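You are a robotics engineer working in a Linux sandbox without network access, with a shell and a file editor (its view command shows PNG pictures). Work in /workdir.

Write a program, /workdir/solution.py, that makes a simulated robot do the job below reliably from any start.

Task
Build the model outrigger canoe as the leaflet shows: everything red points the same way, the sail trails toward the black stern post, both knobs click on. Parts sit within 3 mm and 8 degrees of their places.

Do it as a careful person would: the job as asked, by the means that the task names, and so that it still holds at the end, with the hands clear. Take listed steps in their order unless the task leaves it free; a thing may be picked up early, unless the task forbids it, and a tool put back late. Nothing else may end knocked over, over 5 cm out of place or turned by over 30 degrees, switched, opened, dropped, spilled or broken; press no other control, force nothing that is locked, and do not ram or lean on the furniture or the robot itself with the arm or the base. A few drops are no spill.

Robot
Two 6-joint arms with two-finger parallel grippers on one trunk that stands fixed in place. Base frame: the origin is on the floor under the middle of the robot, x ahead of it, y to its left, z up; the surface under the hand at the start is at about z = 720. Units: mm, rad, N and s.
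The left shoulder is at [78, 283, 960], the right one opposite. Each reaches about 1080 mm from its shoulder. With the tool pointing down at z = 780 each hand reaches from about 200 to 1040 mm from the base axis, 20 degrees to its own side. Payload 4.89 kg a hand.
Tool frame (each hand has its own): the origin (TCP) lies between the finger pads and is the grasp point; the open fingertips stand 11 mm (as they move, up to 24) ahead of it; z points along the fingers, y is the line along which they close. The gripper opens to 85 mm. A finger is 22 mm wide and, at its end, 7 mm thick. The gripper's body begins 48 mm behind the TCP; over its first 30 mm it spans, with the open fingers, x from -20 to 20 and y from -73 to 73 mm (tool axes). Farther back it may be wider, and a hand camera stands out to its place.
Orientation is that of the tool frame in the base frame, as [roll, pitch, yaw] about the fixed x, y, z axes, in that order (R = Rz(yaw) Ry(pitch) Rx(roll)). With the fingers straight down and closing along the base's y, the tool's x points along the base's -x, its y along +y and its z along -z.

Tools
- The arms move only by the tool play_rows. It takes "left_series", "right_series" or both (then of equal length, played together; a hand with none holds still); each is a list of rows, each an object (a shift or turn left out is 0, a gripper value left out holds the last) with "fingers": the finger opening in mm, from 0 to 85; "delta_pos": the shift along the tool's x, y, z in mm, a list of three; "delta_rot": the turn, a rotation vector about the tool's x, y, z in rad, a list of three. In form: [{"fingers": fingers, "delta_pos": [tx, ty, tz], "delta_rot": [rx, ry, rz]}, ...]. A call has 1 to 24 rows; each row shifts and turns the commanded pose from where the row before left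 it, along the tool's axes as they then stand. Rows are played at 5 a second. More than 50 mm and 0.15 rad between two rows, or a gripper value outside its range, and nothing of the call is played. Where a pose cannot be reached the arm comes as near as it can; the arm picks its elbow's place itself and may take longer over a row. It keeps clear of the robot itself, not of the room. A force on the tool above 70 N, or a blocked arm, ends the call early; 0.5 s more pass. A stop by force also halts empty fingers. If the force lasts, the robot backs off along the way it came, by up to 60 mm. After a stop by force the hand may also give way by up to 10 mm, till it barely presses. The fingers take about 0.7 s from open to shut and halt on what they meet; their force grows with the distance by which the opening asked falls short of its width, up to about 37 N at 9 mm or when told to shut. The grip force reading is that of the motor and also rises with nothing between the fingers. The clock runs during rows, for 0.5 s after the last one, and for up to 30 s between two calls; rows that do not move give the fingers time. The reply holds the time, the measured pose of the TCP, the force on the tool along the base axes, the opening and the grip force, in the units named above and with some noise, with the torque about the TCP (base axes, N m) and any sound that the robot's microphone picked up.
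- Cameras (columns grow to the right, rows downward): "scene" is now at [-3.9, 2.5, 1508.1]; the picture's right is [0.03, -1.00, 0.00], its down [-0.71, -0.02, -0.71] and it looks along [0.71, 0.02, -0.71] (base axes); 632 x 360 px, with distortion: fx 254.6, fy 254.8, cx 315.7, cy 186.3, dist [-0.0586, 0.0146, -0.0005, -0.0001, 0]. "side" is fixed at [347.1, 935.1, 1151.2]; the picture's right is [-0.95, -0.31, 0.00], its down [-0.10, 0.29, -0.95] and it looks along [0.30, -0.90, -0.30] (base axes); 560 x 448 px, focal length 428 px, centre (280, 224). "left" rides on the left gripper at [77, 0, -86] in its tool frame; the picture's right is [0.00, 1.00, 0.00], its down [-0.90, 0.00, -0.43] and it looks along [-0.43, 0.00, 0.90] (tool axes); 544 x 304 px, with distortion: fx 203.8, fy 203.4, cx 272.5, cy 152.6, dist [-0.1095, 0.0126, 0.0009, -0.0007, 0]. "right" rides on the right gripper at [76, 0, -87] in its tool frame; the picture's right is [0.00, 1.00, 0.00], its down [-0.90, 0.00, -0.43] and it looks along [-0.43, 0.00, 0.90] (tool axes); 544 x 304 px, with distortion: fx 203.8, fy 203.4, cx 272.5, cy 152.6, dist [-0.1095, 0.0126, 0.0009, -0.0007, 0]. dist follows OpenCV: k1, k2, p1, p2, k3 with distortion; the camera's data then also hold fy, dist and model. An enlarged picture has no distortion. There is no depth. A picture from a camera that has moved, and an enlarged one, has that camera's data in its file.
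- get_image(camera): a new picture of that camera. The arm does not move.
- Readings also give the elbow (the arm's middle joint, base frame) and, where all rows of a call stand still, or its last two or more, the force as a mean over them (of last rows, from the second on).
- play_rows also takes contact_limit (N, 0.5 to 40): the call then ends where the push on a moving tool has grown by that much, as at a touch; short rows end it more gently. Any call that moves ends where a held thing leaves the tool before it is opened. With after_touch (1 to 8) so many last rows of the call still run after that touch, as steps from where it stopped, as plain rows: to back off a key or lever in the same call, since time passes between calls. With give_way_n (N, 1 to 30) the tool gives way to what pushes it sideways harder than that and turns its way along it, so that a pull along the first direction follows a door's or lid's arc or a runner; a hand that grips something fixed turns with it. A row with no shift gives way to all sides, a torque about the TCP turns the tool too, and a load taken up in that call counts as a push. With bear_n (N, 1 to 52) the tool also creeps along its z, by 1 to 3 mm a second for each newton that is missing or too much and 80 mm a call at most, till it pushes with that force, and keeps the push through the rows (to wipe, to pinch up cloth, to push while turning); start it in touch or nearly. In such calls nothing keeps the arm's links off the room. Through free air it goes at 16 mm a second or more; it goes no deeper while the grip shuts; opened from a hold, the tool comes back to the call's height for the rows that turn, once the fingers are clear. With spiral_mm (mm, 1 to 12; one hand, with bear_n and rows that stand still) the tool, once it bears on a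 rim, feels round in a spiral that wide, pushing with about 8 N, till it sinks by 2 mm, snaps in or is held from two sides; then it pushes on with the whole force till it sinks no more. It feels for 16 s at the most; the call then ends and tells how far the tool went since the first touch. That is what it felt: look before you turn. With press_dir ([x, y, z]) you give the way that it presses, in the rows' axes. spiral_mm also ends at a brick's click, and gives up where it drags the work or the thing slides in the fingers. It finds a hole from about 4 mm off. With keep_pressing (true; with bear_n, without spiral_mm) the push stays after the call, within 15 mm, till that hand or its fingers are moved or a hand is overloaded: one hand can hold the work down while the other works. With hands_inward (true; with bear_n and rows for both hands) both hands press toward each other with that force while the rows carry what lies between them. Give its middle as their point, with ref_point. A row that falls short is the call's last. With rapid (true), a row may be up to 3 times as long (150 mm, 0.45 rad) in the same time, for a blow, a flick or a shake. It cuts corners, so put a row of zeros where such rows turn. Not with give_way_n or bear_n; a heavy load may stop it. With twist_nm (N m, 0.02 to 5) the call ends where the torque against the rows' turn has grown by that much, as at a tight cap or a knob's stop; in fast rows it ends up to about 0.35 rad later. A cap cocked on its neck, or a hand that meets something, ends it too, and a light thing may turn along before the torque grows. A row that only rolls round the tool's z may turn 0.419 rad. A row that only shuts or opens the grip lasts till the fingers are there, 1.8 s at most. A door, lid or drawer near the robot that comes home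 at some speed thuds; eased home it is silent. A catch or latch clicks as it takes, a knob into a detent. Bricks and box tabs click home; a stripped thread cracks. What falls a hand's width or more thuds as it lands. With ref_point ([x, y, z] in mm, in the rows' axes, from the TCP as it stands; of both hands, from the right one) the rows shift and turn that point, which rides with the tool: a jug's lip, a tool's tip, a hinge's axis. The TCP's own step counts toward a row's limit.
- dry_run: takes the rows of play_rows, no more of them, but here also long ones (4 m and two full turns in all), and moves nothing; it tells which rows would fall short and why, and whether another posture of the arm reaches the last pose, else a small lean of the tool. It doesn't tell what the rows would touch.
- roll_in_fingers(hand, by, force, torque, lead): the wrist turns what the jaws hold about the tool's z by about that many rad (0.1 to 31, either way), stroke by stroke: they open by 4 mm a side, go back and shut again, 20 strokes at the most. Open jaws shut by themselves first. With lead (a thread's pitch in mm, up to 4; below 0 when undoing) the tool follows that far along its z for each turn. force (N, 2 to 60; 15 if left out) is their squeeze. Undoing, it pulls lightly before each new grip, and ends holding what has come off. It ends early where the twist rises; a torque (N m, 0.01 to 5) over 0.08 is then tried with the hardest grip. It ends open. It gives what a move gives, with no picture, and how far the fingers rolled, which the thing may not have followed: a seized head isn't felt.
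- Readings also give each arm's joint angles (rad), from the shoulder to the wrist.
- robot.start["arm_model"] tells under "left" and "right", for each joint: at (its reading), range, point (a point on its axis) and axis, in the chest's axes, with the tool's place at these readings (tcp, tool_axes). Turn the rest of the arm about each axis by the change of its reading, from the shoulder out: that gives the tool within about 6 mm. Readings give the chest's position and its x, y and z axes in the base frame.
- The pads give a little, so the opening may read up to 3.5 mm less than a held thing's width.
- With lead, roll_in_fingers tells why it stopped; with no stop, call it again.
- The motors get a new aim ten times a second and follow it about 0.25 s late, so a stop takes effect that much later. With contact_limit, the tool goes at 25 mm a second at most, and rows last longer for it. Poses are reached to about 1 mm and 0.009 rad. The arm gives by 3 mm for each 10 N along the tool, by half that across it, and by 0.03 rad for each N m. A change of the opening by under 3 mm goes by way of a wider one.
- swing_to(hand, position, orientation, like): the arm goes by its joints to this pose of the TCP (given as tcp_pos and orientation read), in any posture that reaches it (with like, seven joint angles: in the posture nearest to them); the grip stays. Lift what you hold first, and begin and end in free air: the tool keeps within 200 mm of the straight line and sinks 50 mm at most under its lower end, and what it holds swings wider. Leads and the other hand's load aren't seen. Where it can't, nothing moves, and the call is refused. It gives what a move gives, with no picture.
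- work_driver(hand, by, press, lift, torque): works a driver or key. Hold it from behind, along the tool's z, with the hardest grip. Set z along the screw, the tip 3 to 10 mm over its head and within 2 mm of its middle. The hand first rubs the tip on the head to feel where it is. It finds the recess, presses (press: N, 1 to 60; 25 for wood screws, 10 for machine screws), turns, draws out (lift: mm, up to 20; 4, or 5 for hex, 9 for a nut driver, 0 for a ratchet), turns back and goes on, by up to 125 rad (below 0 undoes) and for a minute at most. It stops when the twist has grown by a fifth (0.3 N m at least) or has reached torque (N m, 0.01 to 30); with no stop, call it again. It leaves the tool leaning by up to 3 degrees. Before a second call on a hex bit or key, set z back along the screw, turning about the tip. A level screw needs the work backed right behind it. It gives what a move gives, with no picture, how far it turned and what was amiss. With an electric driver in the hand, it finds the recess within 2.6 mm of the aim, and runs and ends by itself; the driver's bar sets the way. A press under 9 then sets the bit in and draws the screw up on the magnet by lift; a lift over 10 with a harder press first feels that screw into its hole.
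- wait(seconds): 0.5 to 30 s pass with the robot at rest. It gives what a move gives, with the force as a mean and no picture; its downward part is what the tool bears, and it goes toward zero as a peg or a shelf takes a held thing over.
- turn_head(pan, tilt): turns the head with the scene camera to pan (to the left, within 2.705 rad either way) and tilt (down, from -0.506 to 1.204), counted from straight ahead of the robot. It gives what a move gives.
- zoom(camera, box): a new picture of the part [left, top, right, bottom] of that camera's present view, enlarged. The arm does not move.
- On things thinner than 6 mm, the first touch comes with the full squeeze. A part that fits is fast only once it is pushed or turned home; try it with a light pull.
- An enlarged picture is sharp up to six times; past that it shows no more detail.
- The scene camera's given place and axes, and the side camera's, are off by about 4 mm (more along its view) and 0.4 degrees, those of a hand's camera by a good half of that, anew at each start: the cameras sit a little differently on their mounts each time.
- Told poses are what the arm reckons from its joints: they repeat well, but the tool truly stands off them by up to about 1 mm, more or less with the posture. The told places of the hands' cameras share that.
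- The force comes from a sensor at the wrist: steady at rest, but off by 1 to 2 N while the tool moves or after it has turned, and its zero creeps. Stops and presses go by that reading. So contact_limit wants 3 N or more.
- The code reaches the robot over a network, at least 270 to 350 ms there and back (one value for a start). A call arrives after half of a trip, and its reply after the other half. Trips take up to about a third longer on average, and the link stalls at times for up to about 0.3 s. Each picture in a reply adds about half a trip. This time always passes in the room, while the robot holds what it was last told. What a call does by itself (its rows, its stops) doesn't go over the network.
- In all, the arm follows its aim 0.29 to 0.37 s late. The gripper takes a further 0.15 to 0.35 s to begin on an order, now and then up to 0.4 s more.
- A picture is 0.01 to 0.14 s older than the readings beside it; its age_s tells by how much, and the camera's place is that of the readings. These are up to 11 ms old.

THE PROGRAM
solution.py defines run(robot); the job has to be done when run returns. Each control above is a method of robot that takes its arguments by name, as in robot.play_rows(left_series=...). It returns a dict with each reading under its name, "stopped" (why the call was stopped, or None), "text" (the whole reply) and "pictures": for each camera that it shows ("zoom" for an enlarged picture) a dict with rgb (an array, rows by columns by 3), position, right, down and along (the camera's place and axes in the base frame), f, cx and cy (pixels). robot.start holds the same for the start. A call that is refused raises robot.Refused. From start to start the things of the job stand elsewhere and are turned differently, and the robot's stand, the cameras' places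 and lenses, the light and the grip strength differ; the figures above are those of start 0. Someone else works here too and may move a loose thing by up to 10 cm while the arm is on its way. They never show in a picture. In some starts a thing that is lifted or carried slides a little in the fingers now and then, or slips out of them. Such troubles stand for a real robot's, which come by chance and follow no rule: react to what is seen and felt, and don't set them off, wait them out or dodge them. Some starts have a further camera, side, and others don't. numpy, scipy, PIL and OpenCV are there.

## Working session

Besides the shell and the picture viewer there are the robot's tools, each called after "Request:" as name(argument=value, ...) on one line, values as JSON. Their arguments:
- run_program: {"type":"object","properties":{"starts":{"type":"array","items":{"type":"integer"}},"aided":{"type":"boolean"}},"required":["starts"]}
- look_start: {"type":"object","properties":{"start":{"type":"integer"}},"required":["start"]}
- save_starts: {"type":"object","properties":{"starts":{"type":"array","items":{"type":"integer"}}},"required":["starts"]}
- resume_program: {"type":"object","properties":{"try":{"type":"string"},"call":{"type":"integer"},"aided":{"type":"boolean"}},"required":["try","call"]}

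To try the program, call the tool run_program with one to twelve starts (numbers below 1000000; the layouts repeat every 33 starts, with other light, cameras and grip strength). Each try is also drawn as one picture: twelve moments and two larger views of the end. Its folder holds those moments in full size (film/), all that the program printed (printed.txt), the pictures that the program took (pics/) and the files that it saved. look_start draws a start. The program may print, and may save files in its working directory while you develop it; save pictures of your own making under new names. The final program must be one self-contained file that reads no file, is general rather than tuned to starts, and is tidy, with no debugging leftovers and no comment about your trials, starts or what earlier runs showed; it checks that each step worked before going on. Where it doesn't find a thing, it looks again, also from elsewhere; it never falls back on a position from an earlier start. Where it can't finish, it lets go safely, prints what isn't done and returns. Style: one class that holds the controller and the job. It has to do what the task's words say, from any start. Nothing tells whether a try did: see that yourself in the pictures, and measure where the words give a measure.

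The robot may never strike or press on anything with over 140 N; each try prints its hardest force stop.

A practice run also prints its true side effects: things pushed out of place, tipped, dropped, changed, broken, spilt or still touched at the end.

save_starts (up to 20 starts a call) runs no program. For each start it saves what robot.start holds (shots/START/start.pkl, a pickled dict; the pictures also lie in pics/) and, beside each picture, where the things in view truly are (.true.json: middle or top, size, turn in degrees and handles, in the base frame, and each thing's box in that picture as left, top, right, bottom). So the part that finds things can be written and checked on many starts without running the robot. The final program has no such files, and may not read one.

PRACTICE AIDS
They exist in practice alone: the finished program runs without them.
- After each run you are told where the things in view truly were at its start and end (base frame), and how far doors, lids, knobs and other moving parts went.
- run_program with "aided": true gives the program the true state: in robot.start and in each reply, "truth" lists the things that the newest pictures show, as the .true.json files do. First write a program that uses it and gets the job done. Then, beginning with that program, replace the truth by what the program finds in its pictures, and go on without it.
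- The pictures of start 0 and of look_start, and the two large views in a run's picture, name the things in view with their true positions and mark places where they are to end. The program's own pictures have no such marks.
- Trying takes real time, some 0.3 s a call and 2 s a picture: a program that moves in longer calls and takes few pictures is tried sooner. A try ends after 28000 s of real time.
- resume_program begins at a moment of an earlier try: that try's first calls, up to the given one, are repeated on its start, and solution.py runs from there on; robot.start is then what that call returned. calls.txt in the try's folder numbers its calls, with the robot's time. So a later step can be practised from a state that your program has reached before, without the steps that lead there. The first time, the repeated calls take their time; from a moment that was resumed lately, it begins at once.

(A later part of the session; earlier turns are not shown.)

View /tmp/m.png

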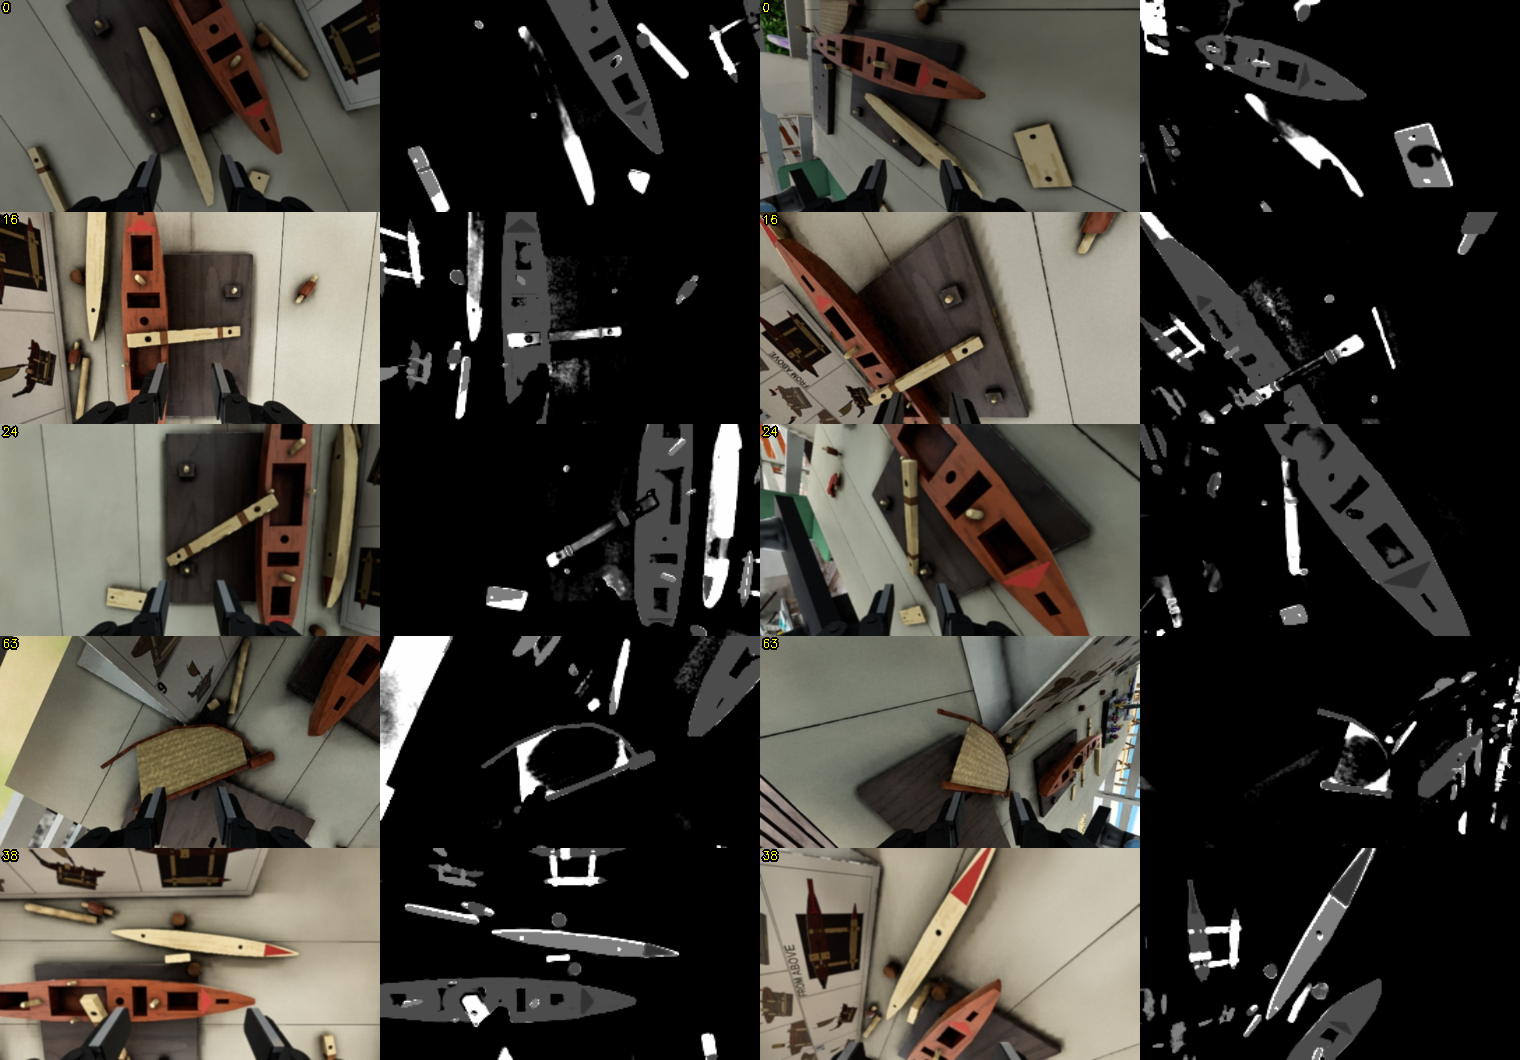

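```bash
cd /workdir && wc -l src/*.py && cat src/00_head.py
```

```text
   487 src/00_head.py
   175 src/10_robot.py
   165 src/20_vision.py
   394 src/21_find.py
    43 src/22_examine.py
   518 src/30_job.py
  1782 total
"""Builds the model outrigger canoe with two arms, in the order of the leaflet.

Colour proposes where the parts lie; fitting the edges of their shapes to the pictures confirms
and measures them. A planner picks grips that reach and keep clear of everything seen, and sets
a part down or hands it over where one grip will not do. Each part is measured in the fingers,
lined up over its pegs or hole, lowered by feel and looked at afterwards.

Units are mm, rad and N. A pose is a 4 x 4 matrix, in the base frame unless said otherwise.
"""

from functools import lru_cache
from itertools import combinations_with_replacement, product
from types import SimpleNamespace

import cv2
import numpy as np
from numpy.linalg import inv, norm
from scipy import ndimage
from scipy.sparse.csgraph import dijkstra
from scipy.spatial import ConvexHull
from scipy.spatial.distance import cdist
from scipy.spatial.transform import Rotation

X, Y, Z = np.eye(3)
SIDE = {"left": 1, "right": -1}
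OTHER = {"left": "right", "right": "left"}


# ---------------------------------------------------------------- geometry

def unit(vector):
    return vector / np.maximum(norm(vector, axis=-1, keepdims=True), 1e-9)


def frame(shift=(0, 0, 0), turn=(0, 0, 0)):
    pose = np.eye(4)
    pose[:3, :3] = cv2.Rodrigues(np.array(turn, float))[0]
    pose[:3, 3] = shift
    return pose


def axes_frame(origin, y, z):
    """The pose with this z axis whose y axis comes nearest to y."""
    pose = frame(origin)
    x = unit(np.cross(y, z))
    pose[:3, :3] = np.c_[x, np.cross(unit(z), x), unit(z)]
    return pose


def apply(pose, points):
    return np.asarray(points, float) @ pose[:3, :3].T + pose[:3, 3]


def turn_of(pose):
    return Rotation.from_matrix(pose[:3, :3]).as_rotvec()


def spins(count):
    return [frame(turn=Z * 2 * np.pi * k / count) for k in range(count)]


def solid(colour, points):
    """A convex piece of a shape, with its face planes and its edges."""
    points = np.array(points, float)
    hull = ConvexHull(points)
    planes, face = np.unique(hull.equations.round(5), axis=0, return_inverse=True)
    face = face.ravel()
    links = np.array([(corners[k - 1], corners[k - 2], face[i], face[near[k]])
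                      for i, (corners, near) in enumerate(zip(hull.simplices, hull.neighbors))
                      for k in range(3) if face[i] < face[near[k]]])
    bend = (planes[links[:, 2], :3] * planes[links[:, 3], :3]).sum(1)
    return SimpleNamespace(colour=colour, points=points[hull.vertices], planes=planes,
                           edges=points[links[:, :2]], faces=links[:, 2:], sharp=bend < 0.55,
                           low=points.min(0), high=points.max(0))


def box(colour, xs, ys, zs):
    return solid(colour, list(product(xs, ys, zs)))


def rounded_box(colour, middle, halves, radius):
    corner = np.array(halves) - radius + radius * unit(np.array(list(product((0.0, 1.0), repeat=3))))
    return solid(colour, np.concatenate([middle + corner * signs for signs in product((1, -1), repeat=3)]))


def plate(colour, outline, ys):
    return solid(colour, [(x, y, z) for x, z in outline for y in ys])


def lathe(colour, profile, x=0, y=0):
    angles = np.arange(20) * np.pi / 10
    return solid(colour, [(x + r * np.cos(a), y + r * np.sin(a), z)
                          for r, z in profile for a in angles])


def peg(x, y, z, radius, height):
    shoulder = z + height - np.sign(height) * 0.6 * radius
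    return lathe(PALE, [(radius, z), (radius, shoulder), (0.68 * radius, z + height)], x, y)


def hole(x, y, zs, radius):
    return lathe(BLACK, [(radius, zs[0] - 0.03), (radius, zs[1] + 0.03)], x, y)


def recess(xs, ys, z):
    return box(BLACK, xs, ys, (z - 3, z + 0.03))


def boat(colour, deck, stations):
    """A hull, the same fore and aft, from (x, half beam, keel height) at its stations."""
    return solid(colour, [(fore * x, side * beam * share, keel + (deck - keel) * level)
                          for x, beam, keel in stations for fore in (1, -1) for side in (1, -1)
                          for share, level in ((1, 1), (0.97, 0.5), (0.7, 0))])


def spar(start, end, radius):
    across = np.cross(unit(np.array([end[0] - start[0], 0.0, end[1] - start[1]])), Y)
    return solid(BROWN, [np.array([x, 0, z]) + radius * (across * np.cos(a) + Y * np.sin(a))
                         for x, z in (start, end) for a in np.arange(12) * np.pi / 6])


def tenon(colour):
    return solid(colour, [*product((-8, 8), (-3, 3), (0, -10.6)),
                          *product((-6.9, 6.9), (-1.9, 1.9), [-12])])


def corners_of(shape):
    return np.concatenate([piece.points for piece in shape])


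def middle_of(shape):
    corners = corners_of(shape)
    return (corners.min(0) + corners.max(0)) / 2


def fingertip(width):
    """How far the fingertips stand ahead of the TCP at this opening."""
    return np.sqrt(57.5 ** 2 - (width / 2 - 5.6) ** 2) - 33.0


@lru_cache(maxsize=None)
def finger_shape(width):
    """The two pads, followed by a generous outline of the links that carry them."""
    tip, half = fingertip(width), width / 2
    arc = [(side * (6 + 5 * np.cos(a)), tip - 5 + 5 * np.sin(a))
           for a in np.linspace(0, np.pi / 2, 6) for side in (1, -1)]
    outline = arc + [(11, tip - 37), (-11, tip - 37)]
    shape = [plate(PAD, outline, (side * (half + 0.1), side * (half + 6.7))) for side in (1, -1)]
    for side in (1, -1):
        links = [(half, tip - 36), (half + 33, tip - 42), (72, -80), (4, -80), (half, tip - 50)]
        shape += [box(UNSEEN, (-8, 8), (side * (half + 6), side * (half + 16)), (tip - 40, tip - 14)),
                  solid(UNSEEN, [(x, side * y, z) for y, z in links for x in (-21, 21)])]
    return shape + [box(UNSEEN, (-21, 21), (-40, 40), (-80, -47)),
                    box(UNSEEN, (-42, 42), (-42, 42), (-300, -80))]


# ---------------------------------------------------------------- the kit

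TABLE, PALE, RED, BROWN, DARK, BLACK, PAD, PAPER, UNSEEN = range(9)
# Lightness, yellowness and redness of each of these, counted from the table's.
TINT = np.array([(0, 0, 0), (0.2, 0.38, 0.13), (-0.7, 0.6, 1.4), (-1.2, 0.5, 0.55), (-1.3, -0.12, 0.1),
                 (-2.4, -0.1, 0), (-1.6, -0.15, 0), (0.1, -0.1, 0), (0, 0, 0)])
# How far a pale, red, brown or dark pixel (rows) speaks for a surface of these colours (columns).
LOOKS_LIKE = np.array([(1, 0, 0.2, 0), (0.2, 1, 0.7, 0), (0.3, 0.7, 1, 0), (0, 0, 0, 1)])

# The canoe's frame: x toward the bow, y away from the float, z up from the table.
DECK, CHOCK, FLOAT_Y, BOOM_X, SLOT_X, MAST_X, SEAT_X = 68, 24, -115, 70, 150, 26, -26
MAST_FOOT, MAST_LENGTH, SAIL_FOOT = 44, 105, 117
HULL = [
    boat(BROWN, DECK, [(0, 26, 21), (60, 25.1, 21), (120, 19.9, 23), (164, 11.1, 33), (190, 3.5, 50)]),
    box(DARK, (-125, 125), (-145, 45), (0, 12)),
    solid(RED, [(x, y, z) for x, y in ((125.5, -16), (125.5, 16), (137.5, 0)) for z in (DECK - 1, DECK + 0.1)]),
    recess((-59, 11), (-19, 19), DECK), recess((41, 59), (-19, 19), DECK),
    hole(MAST_X, 0, (DECK - 3, DECK), 5.25),
    *[piece for end in (1, -1) for piece in (
        recess((end * 83, end * 121), (-12, 12), DECK),
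        recess((end * SLOT_X - 8.3, end * SLOT_X + 8.3), (-3.3, 3.3), DECK),
        box(DARK, (end * BOOM_X - 8, end * BOOM_X + 8), (FLOAT_Y - 11, FLOAT_Y + 11), (9, CHOCK)),
        peg(end * BOOM_X, 0, DECK, 3, 21), peg(end * BOOM_X, FLOAT_Y, CHOCK, 3, 8),
        peg(SEAT_X, end * 22.5, DECK, 2, 11))]]
BLOCK = [box(DARK, (-65, 65), (-135, 135), (0, 22)), recess((-38.5, -21.5), (-8.6, -1.4), 22),
         hole(-35, -110, (19, 22), 3.7), hole(35, -110, (19, 22), 3.7),
         hole(0, -60, (19, 22), 5.6), peg(40, 110, 22, 4.6, 30)]
IN_BLOCK = [("mast", frame((0, -60, 5))), ("stern post", frame((30, 50, 22))),
            ("sail", frame((40, 110, 22), Y * -0.035)), ("prow board", frame((-30, -5, 22))),
            ("strut", frame((-35, -110, 33))), ("strut", frame((35, -110, 33)))]
LEAN = frame(turn=X * -0.474)
LEAFLET = [plate(PAPER, [(-210, 0), (210, 0), (210, 2), (-210, 2)], (3, 193)),
           *[solid(colour, apply(LEAN, list(product(*spans)))) for colour, *spans in (
               (PAPER, (-210, 210), (0, 3), (0, 297)), (BLACK, (92, 164), (-0.1, 2), (14, 76)),
               *[(DARK, (-201, 201), (-0.1, 2), (z - 0.5, z + 0.5)) for z in (9, 94, 179, 264)],
               *[(DARK, (x - 0.5, x + 0.5), (-0.1, 2), (94, 264)) for x in (-201, -100, 0, 100, 201)])]]
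RACK = [box(BLACK, (-55, 55), (-110, 110), (0, 24))]
FIXTURES = {"hull": HULL, "block": BLOCK, "leaflet": LEAFLET, "rack": RACK}
CLEAR_FIT = {"hull": 0.4, "block": 0.5, "leaflet": 0.35, "rack": 0.6}
BESIDE = {"block": ((-410, -210), (-240, 120)), "leaflet": ((-120, 90), (130, 180)),
          "rack": ((440, -130), (610, 40))}
WORK_AREA = np.array([(-478, -430), (560, 352)])
# Room that is left to the railing behind the table and to the kit that the rack belongs to.
KEEP_OUT = {"hull": [box(UNSEEN, (-900, 1400), (385, 600), (0, 450))],
            "rack": [box(UNSEEN, (-50, 170), (-105, 105), (0, 75)),
                     box(UNSEEN, (85, 180), (-140, 140), (0, 30)),
                     box(UNSEEN, (175, 800), (-140, 440), (0, 210)),
                     box(UNSEEN, (80, 800), (150, 440), (0, 270))]}

SAIL_CURVE = [(-8, 24), (-44, 34), (-74, 70), (-86, 122), (-81, 178), (-65, 228)]
SHAPES = {
    "float": [boat(PALE, 22, [(0, 12.6, 0), (40, 12.2, 0), (80, 10, 0), (110, 6.2, 3), (135, 2, 11)]),
              solid(RED, [(x, y, z) for x, y in ((85, -8.8), (85, 8.8), (130, 0)) for z in (21, 22.1)]),
              hole(-90, 0, (0, 22), 3.25), hole(50, 0, (0, 22), 3.25)],
    "strut": [lathe(BROWN, [(7.15, -11), (7.15, 11)]),
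              peg(0, 0, 10, 3, 13), peg(0, 0, -10, 3, -13)],
    "boom": [box(PALE, (-7, 7), (-77.5, 77.5), (-5, 5)),
             *[piece for end in (1, -1) for piece in (
                 box(BROWN, (-7.1, 7.1), (end * 35.8, end * 44.8), (-5.1, 5.1)),
                 hole(0, end * 57.5, (-5, 5), 3.4))]],
    "knob": [lathe(BROWN, [(9.5, 0), (9.5, 14.5), (8, 15.8), (2, 17)]), hole(0, 0, (0, 3), 3.3)],
    "seat": [box(PALE, (-15, 15), (-31, 31), (-4.5, 4.5)),
             hole(0, -22.5, (-4.5, 4.5), 2.6), hole(0, 22.5, (-4.5, 4.5), 2.6)],
    "stern post": [plate(BLACK, [(-30, 0), (12.5, 0), (14, 10), (-12, 30), (-36, 30)], (-5.3, 5.3)),
                   plate(BLACK, [(-36, 30), (-12, 30), (-26, 75), (-40, 75)], (-4.8, 4.8)),
                   rounded_box(BLACK, (-33, 0, 80), (11, 7, 6), 3), tenon(PALE)],
    "prow board": [plate(RED, [(-14, 0), (36, 0), (62, 14), (62, 18), (-14, 13)], (-6, 6)),
                   lathe(RED, [(5.2, 12), (5.7, 16), (4.8, 22)]),
                   lathe(RED, [(4.8, 22), (6.3, 27), (6.3, 31), (5, 33)]), tenon(PALE)],
    "mast": [lathe(PALE, [(3.8, 0), (5.1, 2.3), (5.1, 102.7), (3.8, 105)])],
    "sail": [lathe(BROWN, [(9, 0), (9, 33), (6.5, 38.5)]), spar((0, 38), (0, 210), 3.3),
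             *[spar(a, b, 2.2) for a, b in zip(SAIL_CURVE, SAIL_CURVE[1:])],
             plate(PALE, [(0, 41), *SAIL_CURVE[1:5], (0, 200)], (-0.5, 0.5))],
}


def kind_of(name, count, same, rests, floor, depth, holds):
    """A kind of part.

    same: the turns that leave it as it is; rests: the turns in which it can lie on a table;
    floor: the height on it that fingers must stay above when it is in place; depth: how far it
    slides home; holds: (closing axis, width, middle, half sizes, demerit) of faces to grip.
    """
    shape, resting = SHAPES[name], []
    for turn in rests:
        pose = frame(turn=turn) @ frame(-middle_of(shape))
        resting.append(frame(-Z * apply(pose, corners_of(shape))[:, 2].min()) @ pose)
    return SimpleNamespace(name=name, count=count, shape=shape, same=np.array(same), rests=resting,
                           usual=1 if name in ("float", "boom", "seat", "knob") else 2,
                           floor=floor, depth=depth, holds=holds)


LEVEL, QUARTER, HALF = np.zeros(3), np.pi / 2, np.pi
EITHER_END = [spin @ frame(turn=turn) for turn in (LEVEL, X * HALF) for spin in spins(24)]
KINDS = {kind.name: kind for kind in (
    kind_of("float", 1, spins(1), [LEVEL, X * 1.5, X * -1.5, X * HALF], 0, 8,
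            [(Y, width, (x, 0, 16), (11, 6), demerit) for x, width, demerit in (
                (-10, 25, 0), (-50, 24, 0.7), (40, 24, 0.7), (-85, 20, 2.5), (85, 20, 2.5))]
            + [(Z, 22, (-10, 0, 11), (11, 8), 0.5)]),
    kind_of("strut", 2, EITHER_END, [LEVEL, Y * QUARTER], -11, 12,
            [(Y, 15, (0, 0, 0), (2, 10), 0), (Z, 46, (0, 0, 0), (2, 2), 2)]),
    kind_of("boom", 2, spins(2), [LEVEL, Y * QUARTER], -5, 21,
            [(X, 14, (0, y, 0), (11, 5), abs(y) / 40) for y in (0, -24, 24, -60, 60)]
            + [(Z, 10, (0, 0, 0), (7, 11), 0.5)]),
    kind_of("knob", 2, spins(24), [LEVEL, Y * QUARTER, X * HALF], 0, 11,
            [(Y, 19, (0, 0, 7), (2, 6.5), 0), (Z, 17, (0, 0, 8.5), (5, 5), 2)]),
    kind_of("seat", 1, spins(2), [LEVEL, Y * QUARTER], -4.5, 11,
            [(X, 30, (0, y, 0), (11, 4.5), abs(y) / 20) for y in (0, -19, 19)]
            + [(Y, 62, (0, 0, 0), (11, 4.5), 0.3), (Z, 9, (0, 0, 0), (15, 11), 1)]),
    kind_of("stern post", 1, spins(1), [X * QUARTER, X * -QUARTER], 0, 12,
            [(Y, 14, (-33, 0, 80), (10, 5), 0.2), (Y, 12, (-10, 0, 12), (14, 10), 0),
             (X, 22, (-33, 0, 80), (6, 5), 1)]),
    kind_of("prow board", 1, spins(1), [X * QUARTER, X * -QUARTER, Y * 0.39, (3.12, 0, -0.4)], 0, 12,
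            [(Y, 12, (20, 0, 8), (11, 7), 0.3), (Y, 12.5, (-3, 0, 7), (10, 6), 0),
             (Z, 17, (28, 0, 8), (10, 6), 1.2), (X, 76, (24, 0, 12), (6, 6), 4),
             (X, 12.5, (0, 0, 29), (2, 3), 6)]),
    kind_of("mast", 1, [frame(Z * 52.5) @ turn @ frame(Z * -52.5) for turn in EITHER_END],
            [Y * QUARTER], 40, DECK - MAST_FOOT,
            [(Y, 10, (0, 0, 90), (2, 12), 0), (Y, 10, (0, 0, 55), (2, 12), 0.5)]),
    kind_of("sail", 1, spins(1), [X * 1.6, X * -1.6], 0, MAST_FOOT + MAST_LENGTH - SAIL_FOOT,
            [(unit(Y + X * aslant), 18, (0, 0, 18), (4, 14), abs(aslant) / 5)
             for aslant in np.tan(np.radians((0, -30, 30, -60, 60)))]
            + [(unit(Y + X * aslant), 6.6, (0, 0, z), (2, 10), 2.5 + z / 100 + abs(aslant))
               for z, aslant in ((70, 0), (135, 0), (199, 0), (199, -0.45), (199, 0.45))]
            + [(X, 18, (0, 0, 6), (7, 10), 1)]))}

STEPS = [("float", (20, FLOAT_Y, CHOCK)),
         *[("strut", (x, FLOAT_Y, DECK - 11)) for x in (BOOM_X, -BOOM_X)],
         *[("boom", (x, FLOAT_Y / 2, DECK + 5)) for x in (-BOOM_X, BOOM_X)],
         *[("knob", (x, 0, DECK + 10)) for x in (-BOOM_X, BOOM_X)],
         ("seat", (SEAT_X, 0, DECK + 4.5)),
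         ("prow board", (SLOT_X, 0, DECK)), ("stern post", (-SLOT_X, 0, DECK)),
         ("mast", (MAST_X, 0, MAST_FOOT)), ("sail", (MAST_X, 0, SAIL_FOOT))]
# Once let go, the sail leans aft as far as the play of its socket and of the mast allows.
SAG = frame((-2.6, 0, 0), Y * -0.087)


# ---------------------------------------------------------------- the arms

UPPER_ARM, FOREARM, WRIST_ASIDE, WRIST_AHEAD, TOOL_LENGTH = 425, 392, 134, 100, 242
JOINT_LOW = np.array([-1.5, -0.35, 0.2, 0.6, 0.3, -2.98])
JOINT_HIGH = np.array([1.3, 1.85, 2.7, 4.6, 2.84, 2.98])
JOINT_COST = np.array([2.2, 2.2, 1.5, 1, 1, 0.8])
ROOMY = 14      # a gap that counts as wide
BACK_OFF = 40   # how far a hand stands back from a grip, along its fingers
LIFT = 45       # how far a part is lifted before it is carried
HOVER = 30      # how far above its pegs or hole it arrives
SURE = 0.5      # the belief above which a sighting counts as sure
SQUEEZE = 14    # how much narrower than a part the fingers are told to shut
TRIES = 6       # how often a step is begun before it is given up
DETOUR = 7      # how awkward it is to change grips, or to turn a part by gripping it


def arm_root(hand):
    return np.array([60.0, 420 * SIDE[hand], 960])


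def arm_frames(hand, joints):
    """The tool poses for rows of joint angles, and balls (centres, radii) around the links."""
    side = SIDE[hand]
    pan, lift, elbow, pitch, lean, roll = np.atleast_2d(joints).T[:, :, None]
    out = X * np.cos(pan) - Y * side * np.sin(pan)
    across = np.cross(Z, out)
    root = arm_root(hand) + 0 * out
    bend = root + UPPER_ARM * (out * np.sin(lift) + Z * np.cos(lift))
    cuff = bend + FOREARM * (out * np.sin(lift + elbow) + Z * np.cos(lift + elbow))
    ahead = out * np.cos(lift + elbow - pitch) - Z * np.sin(lift + elbow - pitch)
    aside = -side * across * WRIST_ASIDE
    wrist = cuff + aside + WRIST_AHEAD * ahead
    z = np.cross(across, ahead) * np.sin(lean) - side * across * np.cos(lean)
    x = side * np.cross(z, ahead) * np.sin(roll) - ahead * np.cos(roll)
    tools = np.tile(np.eye(4), (len(z), 1, 1))
    tools[:, :3] = np.stack([x, np.cross(z, x), z, wrist + TOOL_LENGTH * z], 2)
    links = [(root + aside, bend + aside, 6, 80), (bend + aside, bend, 3, 80), (bend, cuff, 10, 60),
             (cuff - 0.15 * aside, cuff + aside, 5, 56), (cuff + aside - 20 * ahead, wrist, 4, 55),
             (wrist - 20 * z, wrist + 85 * z, 4, 53)]
    centres = np.concatenate([np.linspace(a, b, count, axis=1) for a, b, count, _ in links], 1)
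    return tools, centres, np.concatenate([[radius] * count for _, _, count, radius in links])


def joints_for(hand, tools):
    """The elbow-up joint angles for tool poses, and whether they lie within the joints' range."""
    side, tools = SIDE[hand], np.reshape(tools, (-1, 4, 4))
    x, z = tools[:, :3, 0], tools[:, :3, 2]
    wrist = tools[:, :3, 3] - TOOL_LENGTH * z - arm_root(hand)
    heading = np.arctan2(wrist[:, 1], wrist[:, 0]) + side * np.arcsin(
        WRIST_ASIDE / np.maximum(norm(wrist[:, :2], axis=1), WRIST_ASIDE))
    out = np.c_[np.cos(heading), np.sin(heading), 0 * heading]
    across = np.cross(Z, out)
    ahead = unit(np.cross(z, across))
    cuff = wrist - WRIST_AHEAD * ahead
    far, high = (cuff * out).sum(1), cuff[:, 2]
    elbow = np.arccos(np.clip((far ** 2 + high ** 2 - UPPER_ARM ** 2 - FOREARM ** 2)
                              / (2 * UPPER_ARM * FOREARM), -1, 1))
    lift = np.arctan2(far, high) - np.arctan2(FOREARM * np.sin(elbow), UPPER_ARM + FOREARM * np.cos(elbow))
    joints = np.c_[-side * heading, lift, elbow,
                   lift + elbow + np.arctan2(ahead[:, 2], (ahead * out).sum(1)),
                   np.arccos(np.clip(-side * (z * across).sum(1), -1, 1)),
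                   np.arctan2(side * (x * np.cross(z, ahead)).sum(1), -(x * ahead).sum(1))]
    return joints, ((joints > JOINT_LOW) & (joints < JOINT_HIGH)).all(1)


@lru_cache(maxsize=None)
def hand_balls(width):
    """Balls (x, y, z, radius) around the gripper and its camera, with a margin, in the tool frame."""
    tip, half = fingertip(width), width / 2
    finger = [(x, half + y, tip - 0.5, 1.5) for x in (-10.5, 10.5) for y in (0.5, 6.3)]
    finger += [(x, half + 3.4, tip - back, 4.6) for x in (-7.6, 0, 7.6) for back in (3.6, 10, 17, 24, 32)]
    finger += [(0, half + 8, tip - back, 9) for back in (23, 33)]
    finger += [(x, half + y, tip - back, 12) for x in (-6, 6) for y, back in ((11, 45), (24, 51))]
    finger += [(x, (half + 21) / 2, (tip - 122) / 2, 13) for x in (-12, 12)]
    finger += [(0, half / 2 + 41, tip - 68, 16), (0, 58, -64 - half / 2, 17)]
    body = [(0, y, -68, 25) for y in (-18, 0, 18)]
    body += [(0, 0, -105, 47), (0, 0, -135, 49), (-45, 0, -100, 28), (55, 0, -112, 15), (82, 0, -98, 27)]
    return np.r_[finger, np.array(finger) * (1, -1, 1, 1), body]


@lru_cache(maxsize=None)
def part_balls(name):
    """Balls (x, y, z, radius) that cover a part."""
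    balls = []
    for piece in SHAPES[name]:
        counts = np.ceil((piece.high - piece.low) / 15).astype(int)
        cell = (piece.high - piece.low) / counts
        centres = piece.low + (np.array(list(np.ndindex(*counts))) + 0.5) * cell
        outside = (centres @ piece.planes[:, :3].T + piece.planes[:, 3]).max(1)
        balls += [(*centre, norm(cell) / 2) for centre in centres[outside < norm(cell) / 2]]
    return np.array(balls)


@lru_cache(maxsize=None)
def marks_of(name):
    """Points just under a part's surface, counted from its middle, and their colours."""
    random, shape = np.random.default_rng(0), SHAPES[name]
    points, colours = [], []
    for piece in shape:
        if piece.colour != BLACK or shape[0].colour == BLACK:
            inner = random.dirichlet(np.full(len(piece.points), 1.5 / len(piece.points)), 200) @ piece.points
            points += list(inner - np.clip(inner - piece.points.mean(0), -0.8, 0.8))
            colours += [piece.colour] * len(inner)
    points, chosen = np.array(points), [len(points) - 1]
    while len(chosen) < 48:
        chosen.append(cdist(points, points[chosen]).min(1).argmax())
    return points[chosen] - middle_of(shape), np.array(colours)[chosen]


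def carried(tools, balls):
    """Where tool-frame balls are at each of these tool poses."""
    return balls[:, :3] @ tools[:, :3, :3].transpose(0, 2, 1) + tools[:, None, :3, 3]


def gap_to_bodies(centres, radii, bodies, gaps):
    """Narrows each gap to the distance between its set of balls and the (shape, pose) bodies."""
    gaps, count = np.minimum(gaps, ROOMY), centres.shape[1]
    live = np.flatnonzero(gaps > -ROOMY)
    points, radii, owner = centres[live].reshape(-1, 3), np.tile(radii, len(live)), np.repeat(live, count)
    for shape, pose in bodies:
        corners, near = apply(pose, corners_of(shape)), np.arange(len(points))
        for axis in (2, 1, 0):
            low, high = corners[:, axis].min(), corners[:, axis].max()
            near = near[abs(points[near, axis] - (low + high) / 2) < (high - low) / 2 + radii[near] + ROOMY]
        if not len(near):
            continue
        local = apply(inv(pose), points[near])
        for piece in shape:
            rough = norm(local - np.clip(local, piece.low, piece.high), axis=1)
            close = np.flatnonzero(rough - radii[near] < gaps[owner[near]])
            exact = (local[close] @ piece.planes[:, :3].T + piece.planes[:, 3]).max(1)
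            np.minimum.at(gaps, owner[near[close]], np.maximum(rough[close], exact) - radii[near[close]])
    return gaps


def gap_to_balls(centres, radii, others, other_radii):
    gaps = (cdist(centres.reshape(-1, 3), others) - other_radii).min(1)
    return (gaps.reshape(centres.shape[:2]) - radii).min(1)


def headings(kind, pose, count):
    """Turns about the vertical in which to try a part; one will do for an upright round one."""
    return np.arange(1 if len(kind.same) > 2 and abs(pose[2, 2]) > 0.9 else count) * 2 * np.pi / count


def clears(name, grips, widths):
    """Whether the open hand can move in to each of these grips without touching the part."""
    free = np.ones(len(grips), bool)
    for width, back in product(set(widths), (0, 12, 25)):
        rows, balls = widths == width, hand_balls(opening_for(width))
        free[rows] &= gap_to_bodies(carried(grips[rows] @ frame(-Z * back), balls), balls[:, 3],
                                    [(SHAPES[name], np.eye(4))], np.ones(rows.sum())) > 0
    return free


def opening_for(width):
    return min(float(width) + 10, 85.0)


@lru_cache(maxsize=None)
def grips_of(name):
    """Ways to grip a part: tool poses in its frame, widths, demerits, and which are square-on.

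    For each direction of approach, the pads are placed to cover the most of the faces while
    they keep above one or two of the surfaces that the part may lie or be mounted on.
    """
    kind, grips = KINDS[name], {}
    floors = np.array([rest[2] for rest in kind.rests] + [(0, 0, 1, -kind.floor)])
    shifts = np.array(list(product(np.arange(-12, 12.1, 1.5), np.arange(-6, 14.1, 0.5))))
    for number, (axis, width, middle, (half_a, half_b), demerit) in enumerate(kind.holds):
        a, b = (X, Y) if axis[2] else (np.cross(Z, axis), Z)
        face = np.array([u * half_a * a + v * half_b * b for u, v in product(np.linspace(-1, 1, 9), repeat=2)])
        options = []
        for degrees in range(0, 360, 10):
            ahead = a * np.sin(np.radians(degrees)) - b * np.cos(np.radians(degrees))
            aside = np.cross(axis, ahead)
            behind = shifts[:, 1:] - face @ ahead
            inside = np.clip(np.minimum(11 - abs(face @ aside - shifts[:, :1]), behind) / 2 + 0.5, 0, 1)
            cover = (inside * np.clip((22 - behind) / 4, -1, 1)).mean(1) - shifts ** 2 @ (0.003, 0.0002)
            tips = middle + shifts[:, :1] * aside + shifts[:, 1:] * ahead
            sweep = 11 * abs(floors[:, :3] @ aside) + (opening_for(width) / 2 + 7) * abs(floors[:, :3] @ axis)
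            above = (tips @ floors[:, :3].T + floors[:, 3] - sweep > 1.7) & (floors[:, :3] @ ahead < -0.1)
            above = np.c_[above, np.full(len(tips), degrees % 90 == 0)]
            for i, j in combinations_with_replacement(range(above.shape[1]), 2):
                allowed = cover * (above[:, i] & above[:, j])
                options.append((allowed.max(), degrees, allowed.argmax(), tips[allowed.argmax()], ahead))
        for (cover, degrees, index, tip, ahead), flip in product(options, (1, -1)):
            if cover > 0.14:
                pose = axes_frame(tip - fingertip(width) * ahead, flip * axis, ahead)
                grips[number, degrees, index, flip] = (
                    pose, width, demerit + 4 * (1 - cover) ** 2, degrees % 30 == 0)
    poses, widths, demerits, plain = map(np.array, zip(*grips.values()))
    free = clears(name, poses, widths)
    return SimpleNamespace(poses=poses[free], widths=widths[free], demerits=demerits[free], plain=plain[free])
```

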